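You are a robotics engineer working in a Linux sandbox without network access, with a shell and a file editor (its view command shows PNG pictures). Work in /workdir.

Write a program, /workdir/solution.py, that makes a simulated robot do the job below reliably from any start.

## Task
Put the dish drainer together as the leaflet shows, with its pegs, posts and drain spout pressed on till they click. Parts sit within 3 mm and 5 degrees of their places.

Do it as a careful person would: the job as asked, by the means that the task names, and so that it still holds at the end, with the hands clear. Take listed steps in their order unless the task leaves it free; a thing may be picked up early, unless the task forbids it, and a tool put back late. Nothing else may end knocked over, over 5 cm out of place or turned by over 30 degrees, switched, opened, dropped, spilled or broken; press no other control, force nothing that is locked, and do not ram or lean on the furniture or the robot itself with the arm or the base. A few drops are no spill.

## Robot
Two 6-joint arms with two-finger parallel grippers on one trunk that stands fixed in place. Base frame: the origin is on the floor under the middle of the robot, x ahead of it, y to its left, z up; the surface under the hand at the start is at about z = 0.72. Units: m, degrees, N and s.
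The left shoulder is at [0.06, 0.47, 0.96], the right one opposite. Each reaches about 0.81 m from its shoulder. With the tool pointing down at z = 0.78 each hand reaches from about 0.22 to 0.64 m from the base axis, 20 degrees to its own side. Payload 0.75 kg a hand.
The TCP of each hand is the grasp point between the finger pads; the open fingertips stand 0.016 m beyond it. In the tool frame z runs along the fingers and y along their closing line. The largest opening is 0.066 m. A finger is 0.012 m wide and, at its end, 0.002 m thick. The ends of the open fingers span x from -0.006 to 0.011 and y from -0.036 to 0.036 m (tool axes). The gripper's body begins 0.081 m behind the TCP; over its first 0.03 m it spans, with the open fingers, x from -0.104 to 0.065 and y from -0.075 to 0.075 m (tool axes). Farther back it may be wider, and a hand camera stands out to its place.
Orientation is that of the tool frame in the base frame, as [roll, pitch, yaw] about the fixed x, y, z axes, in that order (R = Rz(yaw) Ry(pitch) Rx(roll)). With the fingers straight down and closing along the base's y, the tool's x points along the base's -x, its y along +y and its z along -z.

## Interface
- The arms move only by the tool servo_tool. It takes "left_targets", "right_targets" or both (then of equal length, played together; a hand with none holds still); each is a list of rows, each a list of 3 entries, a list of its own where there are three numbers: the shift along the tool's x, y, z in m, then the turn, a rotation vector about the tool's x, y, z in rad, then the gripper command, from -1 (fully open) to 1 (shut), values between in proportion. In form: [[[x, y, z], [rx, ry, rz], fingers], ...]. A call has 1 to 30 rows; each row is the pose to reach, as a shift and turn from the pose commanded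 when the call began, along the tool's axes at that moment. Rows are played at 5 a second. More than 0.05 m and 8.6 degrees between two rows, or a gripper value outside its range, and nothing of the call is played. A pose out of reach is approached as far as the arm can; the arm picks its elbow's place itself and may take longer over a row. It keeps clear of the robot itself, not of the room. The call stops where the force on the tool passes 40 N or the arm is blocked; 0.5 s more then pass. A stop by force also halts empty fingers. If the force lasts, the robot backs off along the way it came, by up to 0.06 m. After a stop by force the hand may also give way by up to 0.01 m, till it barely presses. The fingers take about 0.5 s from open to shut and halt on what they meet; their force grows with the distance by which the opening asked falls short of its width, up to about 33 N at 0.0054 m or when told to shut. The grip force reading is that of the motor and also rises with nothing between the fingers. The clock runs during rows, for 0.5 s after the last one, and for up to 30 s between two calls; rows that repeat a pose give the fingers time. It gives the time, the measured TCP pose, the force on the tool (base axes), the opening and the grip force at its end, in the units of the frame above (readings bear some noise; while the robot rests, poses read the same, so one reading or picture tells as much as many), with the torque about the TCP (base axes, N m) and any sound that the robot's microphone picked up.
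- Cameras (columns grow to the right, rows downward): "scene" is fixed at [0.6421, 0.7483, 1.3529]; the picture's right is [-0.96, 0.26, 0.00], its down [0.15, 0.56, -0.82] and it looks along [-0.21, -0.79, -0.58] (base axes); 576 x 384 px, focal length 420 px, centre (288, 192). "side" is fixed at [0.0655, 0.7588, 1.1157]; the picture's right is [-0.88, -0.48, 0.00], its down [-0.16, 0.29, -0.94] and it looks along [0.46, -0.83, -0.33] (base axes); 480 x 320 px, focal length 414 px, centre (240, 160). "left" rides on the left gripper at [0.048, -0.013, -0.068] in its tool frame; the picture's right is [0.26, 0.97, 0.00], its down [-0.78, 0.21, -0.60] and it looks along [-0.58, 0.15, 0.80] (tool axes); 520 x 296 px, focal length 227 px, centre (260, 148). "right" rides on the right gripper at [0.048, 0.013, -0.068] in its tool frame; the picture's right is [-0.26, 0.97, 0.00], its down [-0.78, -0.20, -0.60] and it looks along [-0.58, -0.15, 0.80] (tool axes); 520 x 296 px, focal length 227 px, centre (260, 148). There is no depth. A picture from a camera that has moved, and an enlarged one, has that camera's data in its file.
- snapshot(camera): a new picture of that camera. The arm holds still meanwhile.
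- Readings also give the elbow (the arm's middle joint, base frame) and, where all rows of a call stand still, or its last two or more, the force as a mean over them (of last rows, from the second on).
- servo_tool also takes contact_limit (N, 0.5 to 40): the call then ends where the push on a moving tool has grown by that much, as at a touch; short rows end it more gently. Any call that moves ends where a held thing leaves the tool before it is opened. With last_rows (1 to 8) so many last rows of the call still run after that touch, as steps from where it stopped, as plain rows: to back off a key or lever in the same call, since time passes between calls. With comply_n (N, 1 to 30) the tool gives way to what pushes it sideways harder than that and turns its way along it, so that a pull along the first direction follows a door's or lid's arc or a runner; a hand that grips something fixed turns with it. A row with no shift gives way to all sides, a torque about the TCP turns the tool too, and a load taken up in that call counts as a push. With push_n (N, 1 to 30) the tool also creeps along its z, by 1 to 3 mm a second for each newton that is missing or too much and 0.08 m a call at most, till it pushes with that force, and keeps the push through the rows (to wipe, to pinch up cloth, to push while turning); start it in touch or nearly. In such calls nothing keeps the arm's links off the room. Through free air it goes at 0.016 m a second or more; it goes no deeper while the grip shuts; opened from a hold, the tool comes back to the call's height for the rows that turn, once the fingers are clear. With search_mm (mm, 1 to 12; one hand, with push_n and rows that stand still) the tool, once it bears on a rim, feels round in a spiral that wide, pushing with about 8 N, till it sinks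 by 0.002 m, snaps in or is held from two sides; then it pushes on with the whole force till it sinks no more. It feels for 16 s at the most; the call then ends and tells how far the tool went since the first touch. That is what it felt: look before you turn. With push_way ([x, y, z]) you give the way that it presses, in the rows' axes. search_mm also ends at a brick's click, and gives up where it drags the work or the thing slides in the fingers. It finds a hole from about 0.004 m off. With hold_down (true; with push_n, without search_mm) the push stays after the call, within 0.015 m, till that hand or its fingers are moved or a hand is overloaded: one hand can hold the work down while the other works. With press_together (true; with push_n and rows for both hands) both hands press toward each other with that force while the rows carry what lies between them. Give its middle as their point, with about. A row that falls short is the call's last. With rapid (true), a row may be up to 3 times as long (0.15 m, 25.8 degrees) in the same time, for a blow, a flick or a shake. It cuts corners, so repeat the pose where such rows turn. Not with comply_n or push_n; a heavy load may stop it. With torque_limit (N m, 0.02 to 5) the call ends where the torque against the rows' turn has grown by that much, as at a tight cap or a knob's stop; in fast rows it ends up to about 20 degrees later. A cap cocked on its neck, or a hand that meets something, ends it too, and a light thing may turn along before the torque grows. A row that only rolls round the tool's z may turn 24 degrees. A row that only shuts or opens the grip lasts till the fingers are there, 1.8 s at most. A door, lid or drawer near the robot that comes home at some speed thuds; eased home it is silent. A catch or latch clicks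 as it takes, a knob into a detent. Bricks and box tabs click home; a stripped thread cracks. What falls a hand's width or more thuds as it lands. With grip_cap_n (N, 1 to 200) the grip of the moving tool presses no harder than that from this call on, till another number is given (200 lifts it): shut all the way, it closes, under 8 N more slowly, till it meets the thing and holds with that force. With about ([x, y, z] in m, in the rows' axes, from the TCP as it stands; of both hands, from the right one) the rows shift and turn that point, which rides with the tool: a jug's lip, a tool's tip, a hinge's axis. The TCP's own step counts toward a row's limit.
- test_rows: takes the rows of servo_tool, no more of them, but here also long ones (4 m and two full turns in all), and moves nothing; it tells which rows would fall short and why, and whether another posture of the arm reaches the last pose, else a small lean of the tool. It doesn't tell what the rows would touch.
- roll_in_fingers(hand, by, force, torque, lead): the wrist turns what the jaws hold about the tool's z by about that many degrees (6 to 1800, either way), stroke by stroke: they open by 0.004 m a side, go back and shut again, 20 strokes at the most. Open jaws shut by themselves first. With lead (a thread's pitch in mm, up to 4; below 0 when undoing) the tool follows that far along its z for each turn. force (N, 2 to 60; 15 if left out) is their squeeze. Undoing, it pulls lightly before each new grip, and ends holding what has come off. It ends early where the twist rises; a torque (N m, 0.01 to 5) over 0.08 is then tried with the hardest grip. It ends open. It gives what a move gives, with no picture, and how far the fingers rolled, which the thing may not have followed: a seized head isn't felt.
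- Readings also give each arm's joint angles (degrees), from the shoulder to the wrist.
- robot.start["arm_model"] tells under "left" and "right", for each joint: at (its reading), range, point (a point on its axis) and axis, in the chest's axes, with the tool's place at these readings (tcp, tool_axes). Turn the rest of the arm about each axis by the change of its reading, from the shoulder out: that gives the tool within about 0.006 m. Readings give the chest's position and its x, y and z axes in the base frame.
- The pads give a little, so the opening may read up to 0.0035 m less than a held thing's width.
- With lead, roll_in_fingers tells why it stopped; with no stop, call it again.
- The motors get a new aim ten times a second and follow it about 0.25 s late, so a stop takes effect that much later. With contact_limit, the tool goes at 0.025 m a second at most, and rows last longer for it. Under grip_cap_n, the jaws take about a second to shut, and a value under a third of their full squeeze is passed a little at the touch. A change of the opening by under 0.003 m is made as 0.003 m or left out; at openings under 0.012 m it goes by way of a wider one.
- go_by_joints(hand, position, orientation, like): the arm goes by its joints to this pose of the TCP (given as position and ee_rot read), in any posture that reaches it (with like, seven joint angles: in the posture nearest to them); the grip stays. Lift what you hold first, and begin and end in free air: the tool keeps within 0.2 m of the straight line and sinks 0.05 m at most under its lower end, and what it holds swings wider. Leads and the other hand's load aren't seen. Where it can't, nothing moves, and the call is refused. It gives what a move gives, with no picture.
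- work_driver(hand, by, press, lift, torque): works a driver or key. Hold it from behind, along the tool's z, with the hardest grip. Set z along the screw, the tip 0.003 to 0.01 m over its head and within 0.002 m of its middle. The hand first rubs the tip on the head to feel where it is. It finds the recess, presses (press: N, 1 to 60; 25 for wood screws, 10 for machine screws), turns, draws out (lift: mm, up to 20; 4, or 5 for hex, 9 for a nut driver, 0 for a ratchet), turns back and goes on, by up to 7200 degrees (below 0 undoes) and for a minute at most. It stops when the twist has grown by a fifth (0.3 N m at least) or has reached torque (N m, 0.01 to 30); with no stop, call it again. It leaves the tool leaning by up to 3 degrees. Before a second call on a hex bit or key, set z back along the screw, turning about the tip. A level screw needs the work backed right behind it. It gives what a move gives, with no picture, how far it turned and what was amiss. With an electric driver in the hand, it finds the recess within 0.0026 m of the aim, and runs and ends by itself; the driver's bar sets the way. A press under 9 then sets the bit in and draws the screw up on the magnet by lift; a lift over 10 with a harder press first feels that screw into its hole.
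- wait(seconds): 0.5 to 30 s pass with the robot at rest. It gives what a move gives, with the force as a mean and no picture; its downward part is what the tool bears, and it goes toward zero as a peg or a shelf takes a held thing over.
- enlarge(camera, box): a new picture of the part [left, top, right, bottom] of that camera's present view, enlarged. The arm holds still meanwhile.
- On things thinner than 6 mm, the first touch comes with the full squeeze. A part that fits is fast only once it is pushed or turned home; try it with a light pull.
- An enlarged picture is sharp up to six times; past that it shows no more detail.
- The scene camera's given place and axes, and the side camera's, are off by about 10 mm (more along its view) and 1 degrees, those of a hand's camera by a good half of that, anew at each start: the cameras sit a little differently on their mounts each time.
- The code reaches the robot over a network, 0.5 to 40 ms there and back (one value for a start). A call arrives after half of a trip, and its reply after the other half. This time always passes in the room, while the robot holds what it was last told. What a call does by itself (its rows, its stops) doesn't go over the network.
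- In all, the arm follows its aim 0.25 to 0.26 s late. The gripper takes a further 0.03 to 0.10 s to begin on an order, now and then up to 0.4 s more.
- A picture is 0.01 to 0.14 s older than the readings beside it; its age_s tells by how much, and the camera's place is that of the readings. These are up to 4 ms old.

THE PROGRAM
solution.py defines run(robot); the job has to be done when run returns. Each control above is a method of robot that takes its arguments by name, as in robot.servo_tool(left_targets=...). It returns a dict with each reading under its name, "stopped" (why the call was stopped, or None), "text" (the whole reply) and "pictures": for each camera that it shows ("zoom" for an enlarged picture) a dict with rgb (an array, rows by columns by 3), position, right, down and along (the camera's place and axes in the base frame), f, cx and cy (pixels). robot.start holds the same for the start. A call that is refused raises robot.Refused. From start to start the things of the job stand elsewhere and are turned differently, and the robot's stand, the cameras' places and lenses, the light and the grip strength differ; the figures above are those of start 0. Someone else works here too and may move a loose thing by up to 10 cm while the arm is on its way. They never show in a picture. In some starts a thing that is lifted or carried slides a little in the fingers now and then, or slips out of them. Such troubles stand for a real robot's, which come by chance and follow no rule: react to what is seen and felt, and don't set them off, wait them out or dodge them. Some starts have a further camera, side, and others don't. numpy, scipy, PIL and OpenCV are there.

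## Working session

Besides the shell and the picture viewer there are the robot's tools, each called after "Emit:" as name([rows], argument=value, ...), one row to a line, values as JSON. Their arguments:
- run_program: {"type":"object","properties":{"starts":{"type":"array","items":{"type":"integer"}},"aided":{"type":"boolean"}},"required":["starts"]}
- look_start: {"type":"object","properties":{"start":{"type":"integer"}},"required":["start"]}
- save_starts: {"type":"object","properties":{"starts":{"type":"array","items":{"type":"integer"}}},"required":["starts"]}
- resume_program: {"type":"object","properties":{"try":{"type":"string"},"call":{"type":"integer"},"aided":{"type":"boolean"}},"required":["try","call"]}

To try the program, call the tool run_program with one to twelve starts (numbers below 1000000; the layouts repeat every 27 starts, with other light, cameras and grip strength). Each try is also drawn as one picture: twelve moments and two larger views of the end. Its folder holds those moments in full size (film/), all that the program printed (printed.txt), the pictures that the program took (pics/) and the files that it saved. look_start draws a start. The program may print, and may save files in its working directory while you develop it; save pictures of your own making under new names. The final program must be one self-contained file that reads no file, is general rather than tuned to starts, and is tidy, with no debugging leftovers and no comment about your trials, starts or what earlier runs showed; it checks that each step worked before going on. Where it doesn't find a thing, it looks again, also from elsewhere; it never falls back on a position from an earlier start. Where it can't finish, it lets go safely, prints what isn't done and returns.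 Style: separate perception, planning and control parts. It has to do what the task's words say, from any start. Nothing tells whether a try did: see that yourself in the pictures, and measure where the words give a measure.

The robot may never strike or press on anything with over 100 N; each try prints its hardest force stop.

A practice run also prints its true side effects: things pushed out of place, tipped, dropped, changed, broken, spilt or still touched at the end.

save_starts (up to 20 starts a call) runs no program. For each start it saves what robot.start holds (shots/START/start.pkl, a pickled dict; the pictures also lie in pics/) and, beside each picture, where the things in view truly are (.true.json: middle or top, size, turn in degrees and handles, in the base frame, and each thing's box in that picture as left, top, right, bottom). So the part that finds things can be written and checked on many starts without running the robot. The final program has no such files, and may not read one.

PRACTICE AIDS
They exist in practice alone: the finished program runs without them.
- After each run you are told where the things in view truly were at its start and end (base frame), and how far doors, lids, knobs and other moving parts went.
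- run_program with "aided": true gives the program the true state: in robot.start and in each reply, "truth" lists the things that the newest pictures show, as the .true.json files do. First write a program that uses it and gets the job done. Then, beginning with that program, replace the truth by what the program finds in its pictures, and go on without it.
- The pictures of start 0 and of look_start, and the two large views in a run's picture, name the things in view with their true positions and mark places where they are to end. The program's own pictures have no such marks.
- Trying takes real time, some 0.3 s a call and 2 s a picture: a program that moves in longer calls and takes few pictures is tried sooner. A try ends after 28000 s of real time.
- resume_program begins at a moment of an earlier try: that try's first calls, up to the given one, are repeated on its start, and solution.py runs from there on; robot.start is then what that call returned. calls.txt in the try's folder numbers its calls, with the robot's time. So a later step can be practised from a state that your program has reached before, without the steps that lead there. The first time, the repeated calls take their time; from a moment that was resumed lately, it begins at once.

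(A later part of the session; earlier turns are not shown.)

```bash
cd /workdir && cat src/a_geom.py src/b_arm.py src/c_shape.py
```

```text
import collections
import functools
import itertools
import math
import re

import cv2
import numpy as np
from scipy import ndimage
from scipy.spatial import ConvexHull
from scipy.spatial.distance import cdist
from scipy.spatial.transform import Rotation

# =============================================================================
# Geometry: poses are 4 x 4 matrices, lengths are in metres, angles in radians.
# =============================================================================

MM = 1e-3
DEG = math.pi / 180
X, Y, Z = np.eye(3)


def unit(v):
    v = np.asarray(v, float)
    return v / np.maximum(np.linalg.norm(v, axis=-1, keepdims=True), 1e-12)


def norm(v):
    return float(np.linalg.norm(v))


def wrap(angle, period=2 * math.pi):
    return (angle + period / 2) % period - period / 2


def rot(vector):
    """The rotation matrix of a rotation vector."""
    return cv2.Rodrigues(np.asarray(vector, float))[0]


def rotvec(matrix):
    return Rotation.from_matrix(matrix[:3, :3]).as_rotvec()


def pose(position=(0, 0, 0), rotation=None):
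    T = np.eye(4)
    T[:3, 3] = position
    if rotation is not None:
        T[:3, :3] = rotation
    return T


def flat_pose(x, y, z, yaw):
    return pose((x, y, z), rot(Z * yaw))


def yaw_of(T):
    return math.atan2(T[1, 0], T[0, 0])


def inv(T):
    return pose(-T[:3, :3].T @ T[:3, 3], T[:3, :3].T)


def apply(T, points):
    return np.asarray(points, float) @ T[:3, :3].T + T[:3, 3]


def shifted(T, shift):
    return pose(T[:3, 3] + shift, T[:3, :3])


def nudged(T, step):
    """T shifted by step[:3] and turned about its own origin by step[3:], in outer axes."""
    return pose(T[:3, 3] + step[:3], rot(step[3:]) @ T[:3, :3])


def between(A, B):
    """The step that nudges pose A onto pose B."""
    return np.r_[B[:3, 3] - A[:3, 3], rotvec(B[:3, :3] @ A[:3, :3].T)]


def skew(v):
    return np.array([[0, -v[2], v[1]], [v[2], 0, -v[0]], [-v[1], v[0], 0]])


def turn_onto(a, b):
    """The least rotation that takes direction a to direction b."""
    a, b = unit(a), unit(b)
    axis = np.cross(a, b)
    if norm(axis) < 1e-9:
        axis = np.cross(a, X if abs(a[0]) < 0.9 else Y) * 1e-9
    return rot(unit(axis) * math.atan2(norm(np.cross(a, b)), a @ b))


def angle_between(a, b):
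    return math.acos(np.clip(unit(a) @ unit(b), -1, 1))


def twists(T):
    """Takes a small step of T in its own axes to the shift at the origin and the turn that it amounts to."""
    matrix = np.zeros((6, 6))
    matrix[:3, :3] = matrix[3:, 3:] = T[:3, :3]
    matrix[:3, 3:] = skew(T[:3, 3]) @ T[:3, :3]
    return matrix


# =============================================================================
# Arm kinematics, in the frame of the arm's shoulder.
# =============================================================================

SHOULDERS = {"left": pose((0.06, 0.47, 0.96)), "right": pose((0.06, -0.47, 0.96))}
UPPER_ARM, FOREARM, HAND = np.array([0.05955, 0, 0.3]), 0.3, 0.19974
FLANGE = pose(X * HAND, rot(Y * math.pi / 2))
JOINT_AXES = (Z, Y, Y, X, Y, X)
JOINT_ORIGINS = (pose(), pose(), pose(UPPER_ARM, rot(-Y * math.pi / 2)), pose(X * FOREARM), pose(), pose())


def link_frames(joints):
    """The poses of the six links and, last, of the tool."""
    frames = [pose()]
    for origin, axis, angle in zip(JOINT_ORIGINS, JOINT_AXES, joints):
        frames.append(frames[-1] @ origin @ pose(rotation=rot(axis * angle)))
    return frames[1:] + [frames[-1] @ FLANGE]


def tool_pose(joints):
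    return link_frames(joints)[-1]


def jacobian(joints, point):
    """How a point that rides with the tool shifts and turns with each joint."""
    frames = np.array(link_frames(joints)[:6])
    axes = np.einsum("kij,kj->ki", frames[:, :3, :3], JOINT_AXES)
    return np.c_[np.cross(axes, point - frames[:, :3, 3]), axes].T


def solve_joints(tools):
    """Joint angles for one tool pose or a stack of them; NaN where out of reach."""
    wrist = tools[..., :3, 3] - HAND * tools[..., :3, 2]
    span, upper = np.linalg.norm(wrist, axis=-1), norm(UPPER_ARM)
    with np.errstate(invalid="ignore"):
        at_shoulder = np.arccos((upper ** 2 + span ** 2 - FOREARM ** 2) / (2 * upper * span))
        at_elbow = np.arccos((upper ** 2 + FOREARM ** 2 - span ** 2) / (2 * upper * FOREARM))
    waist = np.arctan2(wrist[..., 1], wrist[..., 0])
    rise = np.arcsin(wrist[..., 2] / span) + at_shoulder
    shoulder = math.atan2(UPPER_ARM[2], UPPER_ARM[0]) - rise
    dip = math.pi - at_elbow - rise
    along = np.stack([np.cos(waist) * np.cos(dip), np.sin(waist) * np.cos(dip), -np.sin(dip)], -1)
    across = np.stack([-np.sin(waist), np.cos(waist), 0 * waist], -1)
    M = np.stack([along, across, np.cross(along, across)], -2) @ tools[..., :3, :3] @ FLANGE[:3, :3].T
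    return np.stack([waist, shoulder, dip - shoulder + math.pi / 2, np.arctan2(M[..., 1, 0], -M[..., 2, 0]),
                     np.arccos(np.clip(M[..., 0, 0], -1, 1)), np.arctan2(M[..., 0, 1], M[..., 0, 2])], -1)


# =============================================================================
# Shapes: convex solids (what hides and what collides) and edges (what shows).
# =============================================================================

BLANK, TEAL, YELLOW, ORANGE, WOOD, WHITE, METAL, GREY, BLACK, PAPER = range(10)
FACES = 12


class Solids:
    """A set of convex solids, each bounded by planes, with points along their edges."""

    def __init__(self, normals, offsets, centres, radii, paints, wire):
        self.normals, self.offsets, self.centres = normals, offsets, centres
        self.radii, self.paints, self.wire = radii, paints, wire

    @staticmethod
    def hull(corners, paint):
        planes = ConvexHull(corners).equations
        planes = planes[~np.tril(planes[:, :3] @ planes[:, :3].T > 1 - 1e-7, -1).any(1)]
        on_plane = (np.abs(corners @ planes[:, :3].T + planes[:, 3]) < 1e-7).astype(int)
        wire = [np.linspace(corners[i], corners[j], int(norm(corners[i] - corners[j]) / (5 * MM)) + 2)[1:-1]
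                for i, j in zip(*np.nonzero(np.tril(on_plane @ on_plane.T, -1) >= 2))]
        planes = np.resize(planes, (1, FACES, 4))
        centre = corners.mean(0, keepdims=True)
        return Solids(planes[..., :3], planes[..., 3], centre, np.linalg.norm(corners - centre, axis=1).max()[None],
                      np.array([paint]), np.vstack([corners] + wire))

    @staticmethod
    def join(sets):
        return Solids(*(np.concatenate(column) for column in zip(*(vars(s).values() for s in sets))))

    def moved(self, T):
        normals = self.normals @ T[:3, :3].T
        return Solids(normals, self.offsets - normals @ T[:3, 3], apply(T, self.centres), self.radii, self.paints,
                      apply(T, self.wire))

    def near(self, point, radius):
        """Only what lies within a radius of a point."""
        keep = np.linalg.norm(self.centres - point, axis=1) < self.radii + radius
        return Solids(self.normals[keep], self.offsets[keep], self.centres[keep], self.radii[keep], self.paints[keep],
                      self.wire[cdist([point], self.wire)[0] < radius])

    def cast(self, eye, rays, shrink=0.0):
        """How far each ray goes (in its own lengths) till it meets a solid, and that solid's paint."""
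        depth, paint = np.full(len(rays), np.inf), np.full(len(rays), BLANK)
        centres = self.centres - eye
        tangent = np.sum(centres ** 2, 1) - self.radii ** 2
        m, n = np.nonzero(centres @ unit(rays).T > np.where(tangent > 0, np.sqrt(np.abs(tangent)), -np.inf)[:, None])
        slope = np.einsum("kfi,ki->kf", self.normals[m], rays[n]) + 1e-12
        crossing = -(self.normals @ eye + self.offsets + shrink)[m] / slope
        enter, leave = np.where(slope < 0, crossing, -np.inf).max(1), np.where(slope > 0, crossing, np.inf).min(1)
        hits = np.nonzero((enter > 0) & (enter < leave))[0]
        hits = hits[np.argsort(-enter[hits])]
        depth[n[hits]], paint[n[hits]] = enter[hits], self.paints[m[hits]]
        return depth, paint

    def distance(self, points, limit):
        """The least distance of the points from the solids (below 0: inside), up to a limit."""
        m, n = np.nonzero(cdist(self.centres, points) < self.radii[:, None] + limit)
        return (np.einsum("kfi,ki->kf", self.normals[m], points[n]) + self.offsets[m]).max(1).min(initial=limit)

    def gap(self, other, limit):
        middle = self.centres.mean(0)
        other = other.near(middle, np.linalg.norm(self.wire - middle, axis=1).max() + limit)
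        return min(self.distance(other.wire, limit), other.distance(self.wire, limit))


class Shape:
    """A model built in millimetres. Edges with a radius are the outlines of round bars."""

    def __init__(self, paint):
        self.paint, self._edges, self._solids = paint, [], []

    def edge(self, points, tangents, radius):
        n = len(points)
        for side in (1, -1) if np.any(radius) else (1,):
            self._edges.append(np.c_[points * MM, np.broadcast_to(unit(tangents), (n, 3)),
                                     np.broadcast_to(side * radius, n) * MM, np.full(n, self.paint)])

    def line(self, a, b, n, radius=0.0, end_radius=None):
        share = (np.arange(n) + 0.5) / max(n, 1)
        way = np.subtract(b, a)
        self.edge(a + share[:, None] * way, way, radius + ((end_radius or radius) - radius) * share)

    def arc(self, centre, u, v, size, n, radius=0.0, span=2 * math.pi):
        angle = (np.arange(n)[:, None] + 0.5) / n * span
        self.edge(centre + size * (np.cos(angle) * u + np.sin(angle) * v),
                  np.cos(angle) * v - np.sin(angle) * u, radius)

    def ring(self, centre, size, n, axis=Z):
        self.arc(centre, *turn_onto(Z, axis).T[:2], size, n)

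    def outline(self, half_x, half_y, z, corner, counts, radius=0.0):
        """A level rectangle with round corners."""
        for s in (1, -1):
            self.line((corner - half_x, s * half_y, z), (half_x - corner, s * half_y, z), counts[0], radius)
            self.line((s * half_x, corner - half_y, z), (s * half_x, half_y - corner, z), counts[1], radius)
            for t in (1, -1):
                centre = (s * (half_x - corner), t * (half_y - corner), z)
                self.arc(centre, s * X, t * Y, corner, counts[2], radius, math.pi / 2)

    def solid(self, corners):
        self._solids.append(Solids.hull(np.array(corners, float) * MM, self.paint))

    def rod(self, a, b, radius, n=0, end_radius=None):
        self.line(a, b, n, radius, end_radius)
        angle = np.arange(FACES - 2) * 2 * math.pi / (FACES - 2)
        circle = np.c_[np.cos(angle), np.sin(angle)] @ turn_onto(Z, np.subtract(b, a)).T[:2]
        self.solid(np.r_[a + radius * circle, b + (end_radius or radius) * circle])

    def stud(self, x, y, foot, top, radius, n=3):
        self.rod((x, y, foot), (x, y, top), radius, n)
        self.ring((x, y, top), radius - 0.25, int(8 + 0.8 * radius))

    def block(self, a, b, counts=(0, 0, 0)):
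        corners = np.array(list(itertools.product(*zip(a, b))), float)
        self.solid(corners)
        for axis, n in enumerate(counts):
            for start in corners[corners[:, axis] == a[axis]]:
                self.line(start, start + np.eye(3)[axis] * (b[axis] - a[axis]), n)

    def done(self):
        edges = np.vstack(self._edges)
        self.points, self.tangents, self.radii, self.paints = edges[:, :3], edges[:, 3:6], edges[:, 6:7], edges[:, 7]
        self.solids = Solids.join(self._solids)
        self.middle = (self.solids.wire.min(0) + self.solids.wire.max(0)) / 2
        return self

    def contour(self, eye):
        """The edge points as they show from an eye."""
        out = eye - self.points
        out -= self.tangents * np.sum(out * self.tangents, 1, keepdims=True)
        sine = np.minimum(np.abs(self.radii) / (np.linalg.norm(out, axis=1, keepdims=True) + 1e-9), 1)
        aside = np.cross(self.tangents, unit(out))
        return self.points + np.abs(self.radii) * sine * unit(out) + self.radii * np.sqrt(1 - sine ** 2) * aside
```

```bash
cd /workdir && cat src/d_models.py src/e_belief.py
```

```text
# =============================================================================
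# Models of the kit, its holders and the robot. A part goes home along its own -z.
# =============================================================================

SIGNS = (1, -1)
TRAY_FLOOR = 16
HOOP_ROWS = (14, 46, 78, 110)
PEG_STUDS = ((40, -34), (-40, -34), (-40, -108))
CORNERS = ((90, 145), (-90, 145), (90, -145), (-90, -145))
CUP_FRAME = np.array([34, -110, 0])
NIPPLE = np.array([-45, -164, 23.3])


def tray_shape():
    s = Shape(TEAL)
    s.outline(103.55, 158.4, 32.8, 12, (24, 38, 4), 1.3)
    s.outline(101.65, 156.6, 22, 9, (16, 26, 3), 3.15)
    s.solid([(a * x, b * y, z) for a in SIGNS for b in SIGNS for x, y in ((103, 150), (95, 158)) for z in (13, 16)])
    for a in SIGNS:
        s.block((a * 104.6, -147, 15), (a * 102.4, 147, 33.6))
        s.block((-92, a * 159.5, 15), (92, a * 157.3, 33.6))
        for y in HOOP_ROWS:
            s.stud(a * 45, y, TRAY_FLOOR, 32.7, 7.4)
            s.ring((a * 45, y, 32.7), 3.45, 10)
        s.block(CUP_FRAME + (-31.55, a * 31.55, 15), CUP_FRAME + (31.55, a * 28.6, 27.6), (10, 0, 0))
        for b in SIGNS:
            s.block(CUP_FRAME + (b * 31.55, a * 28.6, 15), CUP_FRAME + (b * 28.6, a * 12, 27.6), (0, 3, 1))
            s.rod((a * 92, b * 147, 16), (a * 92, b * 147, 32.4), 12.5)
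    for x, y in CORNERS:
        s.stud(x, y, TRAY_FLOOR, 33.4, 11)
        s.stud(x, y, 33.4, 47.8, 4, 4)
    for x, y in PEG_STUDS:
        s.stud(x, y, TRAY_FLOOR, 20.2, 10.9, 1)
        s.stud(x, y, 20.2, 34.5, 4.85, 4)
    s.rod(NIPPLE + 5 * Y, NIPPLE, 10, 2)
    s.ring(NIPPLE, 10, 16, Y)
    s.rod(NIPPLE, NIPPLE - 13.6 * Y, 6.35, 5)
    s.ring(NIPPLE - 13.6 * Y, 6, 14, Y)
    return s.done()


def hoop_shape():
    s = Shape(METAL)
    for a in SIGNS:
        s.rod((a * 45, 0, 0), (a * 45, 0, 65.6), 2.9, 16)
        s.ring((a * 45, 0, 0), 2.6, 6)
        s.arc((a * 22.6, 0, 65.6), a * X, Z, 22.4, 7, 2.9, math.pi / 2)
        bend = [(a * (22.6 + 22.4 * math.cos(t)), 0, 65.6 + 22.4 * math.sin(t)) for t in np.linspace(0, 1.7, 5)]
        for start, end in zip(bend, bend[1:]):
            s.rod(start, end, 2.6)
    s.paint = GREY
    s.rod((-19.8, 0, 88), (19.8, 0, 88), 5.9, 12)
    for a in SIGNS:
        s.ring((a * 19.8, 0, 88), 5.6, 14, X)
    return s.done()


def peg_shape():
    s = Shape(YELLOW)
    s.ring((0, 0, 0), 9.25, 18)
    s.rod((0, 0, 0), (0, 0, 16), 9.45, 4)
    s.rod((0, 0, 16), (0, 0, 94.7), 9.45, 20, 7.2)
    s.arc((0, 0, 94.7), X, Y, 1.9, 14, 5.3)
    s.rod((0, 0, 94.7), (0, 0, 99.7), 7.2, 0, 3.7)
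    return s.done()


def post_shape():
    s = Shape(WHITE)
    s.ring((0, 0, 0), 7.8, 18)
    s.stud(0, 0, 0, 70, 8, 20)
    s.stud(0, 0, 70, 86.3, 4.1, 4)
    return s.done()


def cup_shape():
    s = Shape(WHITE)
    s.outline(26.6, 26.6, 74.1, 4.3, (10, 10, 2), 1.2)
    s.outline(27, 27, 1, 4.5, (8, 8, 1), 1)
    s.block((-26, -26, 0), (26, 26, 3))
    for a in SIGNS:
        s.block((a * 27.8, -24, 0.5), (a * 25.5, 24, 74.6))
        s.block((-24, a * 27.8, 0.5), (24, a * 25.5, 74.6))
        for b in SIGNS:
            s.line((a * 22.4, b * 22.4, 0), (a * 22.4, b * 22.4, 74), 10, 5.5)
            s.solid([(a * x, b * y, z) for z in (0.5, 74.6)
                     for x, y in ((27.8, 23.5), (26.3, 26.3), (23.5, 27.8), (23.5, 25.5), (25.5, 23.5))])
            s.block((a * 3, b * 26, 2), (a * 5, b * 21.1, 71.3), (1, 2, 8))
    return s.done()


def divider_shape():
    s = Shape(ORANGE)
    s.block((-1.85, -24.15, 0), (1.85, 24.15, 74), (1, 10, 14))
    s.block((-5.65, -13.4, 74), (5.65, 13.4, 91.3), (3, 8, 5))
    return s.done()


def spout_shape():
    s = Shape(GREY)
    s.ring((0, 0, 0), 10.1, 20)
    s.stud(0, 0, 0, 15.4, 10.35, 7)
    s.stud(0, 0, 15.4, 49.7, 8.3, 12)
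    return s.done()


def rail_shape():
    s = Shape(METAL)
    s.block((-156.8, -9.8, 0), (156.8, 9.8, 12.5), (40, 5, 2))
    for a in SIGNS:
        s.ring((a * 145, 0, 12.5), 4.9, 16)
    return s.done()


def peg_board_shape():
    s = Shape(WOOD)
    s.block((-44.8, -109.8, 0), (44.8, 109.8, 7.7), (12, 26, 1))
    for y in range(-78, 79, 26):
        x, radius = (26, 4) if y % 52 else (-26, 4.8)
        s.rod((x, y, 7.7), (x, y, 21), radius)
    return s.done()


def hoop_board_shape():
    s = Shape(WOOD)
    s.block((-59.9, -67.8, 0), (59.9, 67.8, 7.7), (16, 18, 1))
    for x, y in itertools.product((-45, 45), (-48, -16, 16, 48)):
        s.stud(x, y, 7.7, 24.7, 7.5)
    return s.done()


def divider_stand_shape():
    s = Shape(WOOD)
    s.block((-18, -30, 0), (18, 30, 7.7), (6, 10, 1))
    for a in SIGNS:
        s.block((a * 3, -30, 7.7), (a * 9, 30, 25), (1, 8, 2))
    return s.done()


def leaflet_shape():
    s = Shape(PAPER)
    sheet = [(0, -210, 4), (0, 210, 4), (191, 210, 232), (191, -210, 232)]
    for start, end in zip(sheet, sheet[1:] + sheet[:1]):
        s.line(start, end, 24)
    s.solid(sheet + [(x + 3, y, z - 3) for x, y, z in sheet])
    return s.done()


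def platform_shape():
    """What the arms stand on."""
    s = Shape(BLACK)
    for y in range(-600, 600, 150):
        s.block((-240, y, 773), (180, y + 150, 833), (0, 1, 0))
    for shoulder in SHOULDERS.values():
        s.rod(shoulder[:3, 3] / MM - 120 * Z, shoulder[:3, 3] / MM, 80)
    return s.done()


def finger_shape(side):
    """In the tool's axes, with the pad at y = 0."""
    def section(back):
        return np.array([(x, side * y, 15.55 - back) for x in (-1.26 - 0.355 * back, 8.6 + 0.203 * back)
                         for y in (0.1 * back, min(2.1 + 0.436 * back, 27))])
    s = Shape(BLACK)
    tip = section(0)
    for start, end in zip(tip, section(28)):
        s.line(start, end, 10)
    for i, j, n in ((0, 2, 4), (1, 3, 4), (0, 1, 1), (2, 3, 1)):
        s.line(tip[i], tip[j], n)
    s.solid(np.r_[tip, section(57)])
    s.block((-27, side * 5.7, -41.5), (24, side * 29, -75))
    return s.done()


def palm_shape(camera_y):
    s = Shape(BLACK)
    s.block((-22, -76, -73), (22, 76, -97))
    s.block((-40, -45, -92), (40, 45, -98))
    s.block((42, camera_y - 11, -68), (66, camera_y + 11, -90))
    s.solid([(x, y, z) for y in (-25, 25) for x, z in ((-100, -95), (-112, -120), (-72, -140), (-28, -132), (-28, -110))])
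    s.rod((0, 0, -97), (0, 0, -225), 35)
    return s.done()


def limb_shape(end, radius):
    s = Shape(BLACK)
    for k in range(3):
        s.rod(end / MM * k / 3, end / MM * (k + 1) / 3, radius)
    return s.done()


SHAPES = {"tray": tray_shape(), "hoop": hoop_shape(), "peg": peg_shape(), "post": post_shape(), "cup": cup_shape(),
          "divider": divider_shape(), "spout": spout_shape(), "rail": rail_shape(), "peg board": peg_board_shape(),
          "hoop board": hoop_board_shape(), "divider stand": divider_stand_shape(), "leaflet": leaflet_shape(),
          "finger": finger_shape(1), "thumb": finger_shape(-1), "left palm": palm_shape(-14),
          "right palm": palm_shape(14), "upper arm": limb_shape(UPPER_ARM, 50), "forearm": limb_shape(X * FOREARM, 34),
          "platform": platform_shape()}


# =============================================================================
# Perception, 1: one Gaussian belief over the errors of arms, cameras and things.
# =============================================================================

def spread(millimetres, degrees):
    return np.r_[np.broadcast_to(millimetres, 3) * MM, np.broadcast_to(degrees, 3) * DEG]


class Frame:
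    """A pose relative to a parent frame, or to the robot's base."""

    def __init__(self, local, parent=None):
        self.local, self.parent, self.slot = local, parent, None

    @property
    def pose(self):
        return self.parent.pose @ self.local if self.parent else self.local

    def own_effect(self):
        return twists(self.pose)

    def correct(self, step):
        self.local = self.local @ pose(step[:3], rot(step[3:]))


class Joints(Frame):
    """An arm: its joints stand off their readings by unknown offsets."""

    def __init__(self, parent):
        super().__init__(pose(), parent)
        self.angles, self.offsets = np.zeros(6), np.zeros(6)

    def read(self, angles):
        self.angles = angles
        self.local = tool_pose(angles + self.offsets)

    def own_effect(self):
        return twists(self.parent.pose) @ jacobian(self.angles + self.offsets, np.zeros(3))

    def correct(self, step):
        self.offsets = self.offsets + step
        self.read(self.angles)


class Thing(Frame):
    def __init__(self, kind, local, parent=None):
        super().__init__(local, parent)
        self.kind, self.shape = kind, SHAPES[kind]

    @property
    def middle(self):
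        return apply(self.pose, self.shape.middle)

    def points(self):
        return apply(self.pose, self.shape.points)

    def solids(self):
        return self.shape.solids.moved(self.pose)


def solids_of(things):
    return Solids.join([thing.solids() for thing in things])


class Belief:
    def __init__(self):
        self.frames, self.cov = [], np.zeros((0, 0))

    def track(self, frame, sigmas, about=None):
        """Begins to estimate a frame afresh."""
        if frame.slot is None:
            frame.slot = slice(len(self.cov), len(self.cov) + 6)
            self.frames.append(frame)
            self.cov = np.pad(self.cov, (0, 6))
        self.loosen(frame, sigmas, about, keep=0.0)
        return frame

    def loosen(self, frame, sigmas, about=None, keep=1.0):
        """Lets a frame have moved by so much, along and round the axes of the pose 'about'."""
        own = np.diag(sigmas) if about is None else twists(inv(frame.pose) @ about) * sigmas
        self.cov[frame.slot] *= keep
        self.cov[:, frame.slot] *= keep
        self.cov[frame.slot, frame.slot] += own @ own.T

    def effect(self, frame):
        """How the frame moves with each of the errors."""
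        matrix = np.zeros((6, len(self.cov)))
        while frame:
            if frame.slot:
                matrix[:, frame.slot] = frame.own_effect()
            frame = frame.parent
        return matrix

    def doubt(self, frame, other, point):
        """The covariance of a point's place in one frame as against another."""
        rows = np.c_[np.eye(3), -skew(point)] @ (self.effect(frame) - self.effect(other))
        return rows @ self.cov @ rows.T

    def correct(self, step):
        for frame in self.frames:
            frame.correct(step[frame.slot])
```

```bash
cd /workdir && cat src/f_vision.py src/g_scene.py src/j_parts.py
```

```text
# =============================================================================
# Perception, 2: matching the edges of the models with those in the pictures.
# =============================================================================

def paint_of(rgb):
    red, green, blue = np.moveaxis(np.log(rgb + 4), -1, 0)
    redness, yellowness = red - green, green - blue
    warmth = redness + yellowness
    return np.select([redness < -0.36, (redness > 0.46) & (warmth > 0.93), (warmth > 0.8) & (yellowness > 2.6 * redness),
                      warmth > 0.45, rgb.max(-1) < 58], [TEAL, ORANGE, YELLOW, WOOD, BLACK], BLANK)


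# How well the paint of a model (row) goes with the paint that a pixel seems to have (column).
LIKENESS = np.array([
    # blank teal yellow orange wood white metal grey black
    [1.0, 0.0, 0.1, 0.1, 0.4, 0, 0, 0, 0.3],
    [0.0, 1.0, 0.0, 0.0, 0.0, 0, 0, 0, 0.2],
    [0.0, 0.0, 1.0, 0.3, 0.3, 0, 0, 0, 0.0],
    [0.0, 0.0, 0.3, 1.0, 0.3, 0, 0, 0, 0.0],
    [0.3, 0.0, 0.3, 0.5, 1.0, 0, 0, 0, 0.3],
    [1.0, 0.0, 0.0, 0.0, 0.3, 0, 0, 0, 0.1],
    [1.0, 0.3, 0.1, 0.1, 0.5, 0, 0, 0, 0.7],
    [0.8, 0.0, 0.0, 0.0, 0.1, 0, 0, 0, 1.0],
    [0.5, 0.0, 0.0, 0.0, 0.0, 0, 0, 0, 1.0],
    [1.0, 0.2, 0.1, 0.1, 0.1, 0, 0, 0, 0.1]])
STRESS_HUE = (2 * np.eye(3) - 1 / 3).astype(np.float32)
DARK = np.isin(np.arange(10), (GREY, BLACK)).astype(int)


class Picture:
    def __init__(self, shot, camera):
        self.camera, self.f = camera, shot["f"]
        self.centre = np.array([shot["cx"], shot["cy"]]) - 0.5
        self.size = np.array(shot["rgb"].shape[1::-1])
        self.rgb = cv2.GaussianBlur(shot["rgb"].astype(np.float32), (0, 0), 0.7)

    def project(self, points):
        """The pixels and depths of points."""
        local = apply(inv(self.camera.pose), points)
        return local[..., :2] / np.maximum(local[..., 2:], MM) * self.f + self.centre, local[..., 2]

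    def rays(self, pixels):
        return np.c_[(pixels - self.centre) / self.f, np.ones(len(pixels))] @ self.camera.pose[:3, :3].T

    def holds(self, pixels, margin):
        return np.all((pixels > margin) & (pixels < self.size - 1 - margin), -1)

    def sample(self, pixels):
        return cv2.remap(self.rgb, pixels.astype(np.float32), None, cv2.INTER_LINEAR, borderMode=cv2.BORDER_REPLICATE)


class Match:
    """A thing's visible edge points in one picture, each with the steps in colour found across it."""
    MODEL_ERROR = spread(0.08, 0.05)

    def __init__(self, belief, picture, thing, solids, narrowing):
        self.picture, self.thing, self.count = picture, thing, 0
        T, camera = thing.pose, picture.camera.pose
        eye = camera[:3, 3]
        points = apply(T, thing.shape.contour(apply(inv(T), eye)))
        pixels, depth = picture.project(points)
        across = np.cross(unit(points - eye), thing.shape.tangents @ T[:3, :3].T) @ camera[:3, :3]
        seen = np.nonzero((depth > 0.02) & picture.holds(pixels, 3) & (np.linalg.norm(across, axis=1) > 0.2))[0]
        if len(seen) >= 6:
            seen = seen[solids.cast(eye, points[seen] - eye, 0.3 * MM)[0] > 1]
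        if len(seen) < 6:
            return
        points, pixels, across, scale = points[seen], pixels[seen], unit(across[seen, :2]), picture.f / depth[seen]
        slope = np.c_[across, -np.sum(across * (pixels - picture.centre), 1) / picture.f] @ camera[:3, :3].T
        rows = np.c_[slope, np.cross(points, slope)] * scale[:, None]
        self.effect = belief.effect(thing) - belief.effect(picture.camera)
        doubt = np.sqrt(np.sum(rows @ (self.effect @ belief.cov @ self.effect.T) * rows, 1).clip(0))
        sharp = np.hypot(0.7, 0.15 * MM * scale)
        width = np.maximum(doubt * narrowing, sharp)
        aside = across * np.maximum(2, 0.8 * MM * scale)[:, None]
        sides = np.array([solids.cast(eye, picture.rays(pixels + s * aside))[1] for s in (-1, 1)])
        use = (sides[0] != sides[1]) | ((width < 1.5 * MM * scale) & (sides[0] != BLACK))
        if use.sum() < 6:
            return
        self.count, self.indices, self.pixels = use.sum(), seen[use], pixels[use]
        self.rows, self.doubt, self.sharp = rows[use], doubt[use], sharp[use]
        error = twists(pose(points[use].mean(0))) * self.MODEL_ERROR
        self.error = error @ error.T
        self.find_steps(across[use], sides[:, use], width[use])

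    def find_steps(self, across, sides, width):
        reach = int(np.clip(2.5 * width.max(), 3, 70))
        offsets = np.arange(-reach - 3, reach + 4.0)
        grid = self.pixels[:, None] + offsets[:, None] * across[:, None]
        along = across[:, None, ::-1] * (1, -1)
        profile = sum(self.picture.sample(grid + k * along) for k in (-2.4, -1.2, 0, 1.2, 2.4)) / 5
        change = np.linalg.norm((profile[:, 2:] - profile[:, :-2]) @ STRESS_HUE, axis=2)
        before, here, after = change[:, 1:-3], change[:, 2:-2], change[:, 3:-1]
        level, paint = profile.max(2), paint_of(profile)
        contrast = here / (level[:, 3:-3] + 25)
        strength = np.clip((contrast - 0.035) / 0.15, 0, 1) * (here > before) * (here >= after)
        strength *= self.picture.holds(grid[:, 3:-3], 1)
        strength *= LIKENESS[sides[0][:, None], paint[:, 1:-5]] * LIKENESS[sides[1][:, None], paint[:, 5:-1]]
        strength[(DARK[sides[1]] - DARK[sides[0]])[:, None] * (level[:, 5:-1] - level[:, 1:-5]) > 0] *= 0.2
        places = offsets[3:-3] + np.clip((before - after) / np.minimum(before - 2 * here + after, -1e-6) / 2, -0.5, 0.5)
        best = np.argsort(-strength * (1 + contrast) * np.exp(-(places / width[:, None]) ** 2 / 8), 1)[:, :3]
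        self.places, self.strength = np.take_along_axis(places, best, 1), np.take_along_axis(strength, best, 1)

    def evidence(self, step, narrowing):
        """The information matrix and vector, with each point drawn to the steps that lie near it."""
        width = np.maximum(self.doubt * narrowing, self.sharp)
        miss = self.places - (self.rows @ (self.effect @ step))[:, None]
        pull = self.strength * np.exp(-0.5 * (miss / width[:, None]) ** 2)
        self.weights = pull.sum(1) / (pull.sum(1) + 0.15)
        weighted = self.rows.T * self.weights / (2 * width) ** 2
        matrix, vector = weighted @ self.rows, weighted @ ((pull * self.places).sum(1) / (pull.sum(1) + 1e-12))
        limit = self.effect.T @ np.linalg.inv(np.eye(6) + matrix @ self.error)
        return limit @ matrix @ self.effect, limit @ vector


NARROWINGS = ((1, 0.8, 0.6, 0.5), (0.4, 0.3, 0.22, 0.16), (0.12, 0.08, 0.05, 0.03), (0, 0, 0))
LEAST_SUPPORT = 0.3


def fit(belief, pictures, things, scenery):
    """Corrects the belief till the things' edges lie on those in the pictures. Gives the final matches."""
    size = len(belief.cov)
    moved = np.zeros(size)
    for stage in NARROWINGS:
        solids = solids_of(scenery)
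        matches = [Match(belief, picture, thing, solids, stage[0]) for picture in pictures for thing in things]
        matches = [match for match in matches if match.count]
        step = np.zeros(size)
        for narrowing in stage:
            matrix, vector = np.zeros((size, size)), np.zeros(size)
            for match in matches:
                more = match.evidence(step, narrowing)
                if narrowing or match.weights.mean() > LEAST_SUPPORT:
                    matrix += more[0]
                    vector += more[1]
            system = np.eye(size) + belief.cov @ matrix
            step = np.linalg.solve(system, belief.cov @ vector - moved)
        belief.correct(step)
        moved += step
    cov = np.linalg.solve(system, belief.cov)
    belief.cov = (cov + cov.T) / 2
    return matches


def support(matches, thing):
    """The share of a thing's visible edge points that the pictures bear out, and their number."""
    weights = np.concatenate([[]] + [match.weights for match in matches if match.thing is thing])
    return weights.sum() / max(len(weights), 1), len(weights)


# =============================================================================
# Perception, 3: the arms as they truly stand, and looking at things.
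# =============================================================================

TABLE_HEIGHT = 0.72
WIDEST = 0.066
SLACK = spread(0.4, 0.1)


def read_pose(reply, side):
    return pose(reply[side + "_position"], Rotation.from_euler("xyz", reply[side + "_ee_rot"], True).as_matrix())


def camera_pose(shot):
    u, _, v = np.linalg.svd(np.array([shot["right"], shot["down"], shot["along"]]).T)
    return pose(shot["position"], u @ v)


class Arm:
    """An arm's readings, and the chain of estimated errors that leads from them to its true pose."""

    def __init__(self, side, belief, start):
        self.side, self.belief = side, belief
        self.base = belief.track(Frame(SHOULDERS[side]), spread(6, 0.5))
        self.joints = belief.track(Joints(self.base), np.array([0.6, 0.6, 0.6, 2, 2, 2]) * DEG)
        self.tool = belief.track(Frame(pose(), self.joints), SLACK)
        mount = inv(read_pose(start, side)) @ camera_pose(start["pictures"][side])
        self.camera = belief.track(Frame(mount, self.tool), spread(5, 0.6))
        self.fingers = [Thing(kind, pose(), self.tool) for kind in ("finger", "thumb")]
        self.limbs = [Thing(kind, pose(), self.base) for kind in ("upper arm", "forearm")]
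        self.body = self.fingers + self.limbs + [Thing(side + " palm", pose(), self.tool)]
        self.held = None
        self.read(start)

    @property
    def angles(self):
        return self.joints.angles

    def read(self, reply):
        self.joint_readings = list(reply[self.side + "_joint angles"])
        angles = np.delete(self.joint_readings, 2) * DEG
        if self.side == "left":
            angles *= (-1, 1, 1, -1, 1, -1)
        # The tool's pose is told more finely than the joints are.
        tool, weights = tool_pose(angles), 1 / spread(0.04, 0.03)
        J = jacobian(angles, tool[:3, 3]) * weights[:, None]
        error = between(tool, inv(SHOULDERS[self.side]) @ read_pose(reply, self.side)) * weights
        angles += np.linalg.solve(J.T @ J + np.eye(6) / (0.04 * DEG) ** 2, J.T @ error)

        keep = math.exp(-norm(angles - self.angles) / (25 * DEG))
        self.joints.read(angles)
        self.tool.local = nudged(pose(), keep * between(pose(), self.tool.local))
        self.belief.loosen(self.tool, SLACK * math.sqrt(1 - keep ** 2), keep=keep)
        self.width, self.force = reply[self.side + "_gripper_width"], np.array(reply[self.side + "_ft_force"])
        for finger, sign in zip(self.fingers, SIGNS):
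            finger.local = pose(sign * Y * self.width / 2)
        links = link_frames(angles + self.joints.offsets)
        self.limbs[0].local, self.limbs[1].local = links[1], links[3]

    def angles_for(self, tools):
        return solve_joints(inv(self.base.pose) @ tools @ inv(self.tool.local)) - self.joints.offsets

    def tool_at(self, angles):
        return self.base.pose @ tool_pose(angles + self.joints.offsets) @ self.tool.local


class Scene:
    """All that is known of the robot and the things on the table."""

    def __init__(self, robot):
        self.robot, self.belief, self.things = robot, Belief(), []
        self.shots = robot.start["pictures"]
        self.table = self.belief.track(Frame(pose(Z * TABLE_HEIGHT)), spread((0, 0, 8), 0))
        self.platform = Thing("platform", pose())
        self.arms = [Arm(side, self.belief, robot.start) for side in SHOULDERS]
        self.cameras = {arm.side: arm.camera for arm in self.arms}
        for name in ("scene", "side"):
            if name in self.shots:
                self.cameras[name] = self.belief.track(Frame(camera_pose(self.shots[name])), spread((12, 12, 20), 1.2))

    def other(self, arm):
        return self.arms[arm is self.arms[0]]

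    def add(self, kind, T, sigmas, parent=None):
        parent = parent or self.table
        self.things.append(self.belief.track(Thing(kind, inv(parent.pose) @ T, parent), sigmas))
        return self.things[-1]

    def attach(self, thing, parent, T, sigmas, about=None):
        """From now on the thing rides with another frame, at about the pose T."""
        thing.parent, thing.local = parent, inv(parent.pose) @ T
        self.belief.track(thing, sigmas, about)
        for arm in self.arms:
            if parent is arm.tool or arm.held is thing:
                arm.held = thing if parent is arm.tool else None

    def obstacles(self, *spared):
        return [thing for thing in self.things if thing not in spared] + [self.platform]

    def scenery(self):
        return self.obstacles() + [part for arm in self.arms for part in arm.body]

    def shoot(self, name, points=None):
        """A picture that is enlarged to the points, or None if that camera sees too few of them."""
        camera, shot = self.cameras[name], self.shots[name]
        if points is None:
            return Picture(self.robot.snapshot(camera=name)["pictures"][name], camera)
        size = np.array(shot["rgb"].shape[1::-1])
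        local = apply(inv(camera.pose), points)
        pixels = local[:, :2] / np.maximum(local[:, 2:], MM) * shot["f"] + (shot["cx"], shot["cy"])
        eye = camera.pose[:3, 3]
        short = (1 - solids_of(self.scenery()).cast(eye, points - eye)[0]) * np.linalg.norm(local, axis=1)
        seen = np.all((pixels > 0) & (pixels < size), 1) & (short < 25 * MM)
        if seen.mean() < 0.2:
            return None
        low, high = pixels[seen].min(0), pixels[seen].max(0)
        margin = 16 * MM * shot["f"] / local[seen, 2].mean()
        box = np.round(size * np.clip(((high - low + margin) / size).max(), 1 / 6, 1))
        corner = np.clip(np.round((low + high - box) / 2), 0, size - box)
        reply = self.robot.enlarge(camera=name, box=[int(v) for v in np.r_[corner, corner + box]])
        return Picture(reply["pictures"]["zoom"], camera)

    def fit(self, pictures):
        things = self.things + [finger for arm in self.arms for finger in arm.fingers]
        return fit(self.belief, [picture for picture in pictures if picture], things, self.scenery())

    def look(self, points, names=None):
        return self.fit([self.shoot(name, points) for name in names or self.cameras])


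# =============================================================================
# Planning, 1: how each kind of part may be held, and where it belongs.
# =============================================================================

FINGERTIP = np.array([3 * MM, 0, 15.55 * MM, 1])


def grasps(point, closing, width, cost=0.0, beyond=10):
    """All ways to close along a line on a point (mm), with the fingertips so far beyond it."""
    return [(pose(np.multiply(point, MM), turn_onto(Y, closing) @ rot(Y * tilt * DEG))
             @ pose(beyond * MM * Z - FINGERTIP[:3]), width * MM, cost) for tilt in range(0, 360, 10)]


class Kind:
    """turns: how many turns about its z look alike; mouth: how far from home it meets its seat (mm);
    tips: what has to find its way in (mm); clicks: whether it has to be pressed on."""

    def __init__(self, turns, mouth, tips, clicks, *families):
        self.turns = np.array([flat_pose(0, 0, 0, 2 * math.pi * k / turns) for k in range(turns)])
        self.mouth, self.tips, self.clicks = mouth * MM, np.array(tips) * MM, clicks
        self.grasps, self.widths, self.costs = map(np.array, zip(*itertools.chain(*families)))


KINDS = {
    "tray": Kind(1, 0, [], False, *(grasps((NIPPLE[0] + aside, 158.4, 29), sign * Y, 2.6, abs(aside) / 10, 5)
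                                    for aside in (-15, 0, 15) for sign in SIGNS)),
    "hoop": Kind(2, 16.7, [(45, 0, 0), (-45, 0, 0)], False,
                 *(grasps((0, 0, 88), rot(X * roll * DEG) @ Y, 11.8, beyond=8) for roll in range(-90, 91, 10))),
    "peg": Kind(24, 13.8, [(0, 0, 0)], True, grasps((0, 0, 88), Y, 15, 0.3), grasps((0, 0, 72), Y, 16),
                grasps((0, 0, 42), Y, 18, 0.3)),
    "cup": Kind(2, 12.3, [(28, 28, 0), (-28, 28, 0), (28, -28, 0), (-28, -28, 0)], False,
                *(grasps(np.cross(Z, across) * aside + Z * height, across, 56, abs(aside) / 20 + abs(height - 58) / 40)
                  for across in (X, Y) for aside in (-13, 0, 13) for height in (62, 45, 25))),
    "divider": Kind(2, 68.5, [(0, 24, 0), (0, -24, 0)], False, grasps((0, 0, 84), X, 11.3, beyond=7),
                    *(grasps((0, aside, height), X, 3.7, 0.5, 7) for aside in (-14, 14) for height in (62, 44))),
    "spout": Kind(24, 13.6, [(0, 0, 0)], True, grasps((0, 0, 30), Y, 16.6, 0, 6), grasps((0, 0, 30), Y, 16.6, 1, 3),
                  grasps((0, 0, 41), Y, 16.6, 1, 6), grasps((0, 0, 8), Y, 20.7, 1, 6)),
    "post": Kind(24, 14.4, [(0, 0, 0)], True, grasps((0, 0, 60), Y, 16), grasps((0, 0, 45), Y, 16),
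                 grasps((0, 0, 24), Y, 16, 0.3)),
    "rail": Kind(2, 16.3, [(145, 0, 0), (-145, 0, 0)], False,
                 *(grasps((along, 0, 8), rot(X * roll * DEG) @ Y, 19.6, (along / 35) ** 2 + (roll / 10) ** 2, 5)
                   for along in range(-120, 121, 20) for roll in range(-40, 41, 5))),
}


def seat(x, y, z, yaw=0.0):
    return flat_pose(x * MM, y * MM, z * MM, yaw)


# The leaflet's steps: the kind of part, what it goes onto, and its seats there.
STEPS = (("hoop", "tray", [seat(0, y, TRAY_FLOOR) for y in HOOP_ROWS]),
         ("peg", "tray", [seat(x, y, 21) for x, y in PEG_STUDS]),
         ("cup", "tray", [seat(*CUP_FRAME[:2], TRAY_FLOOR)]),
         ("divider", "cup", [seat(0, 0, 3)]),
         ("spout", "tray", [pose(NIPPLE * MM, turn_onto(Z, -Y))]),
         ("post", "tray", [seat(x, y, 33.4) for x, y in CORNERS]),
         ("rail", "tray", [seat(x, 0, 103.4, math.pi / 2) for x in (90, -90)]))
```

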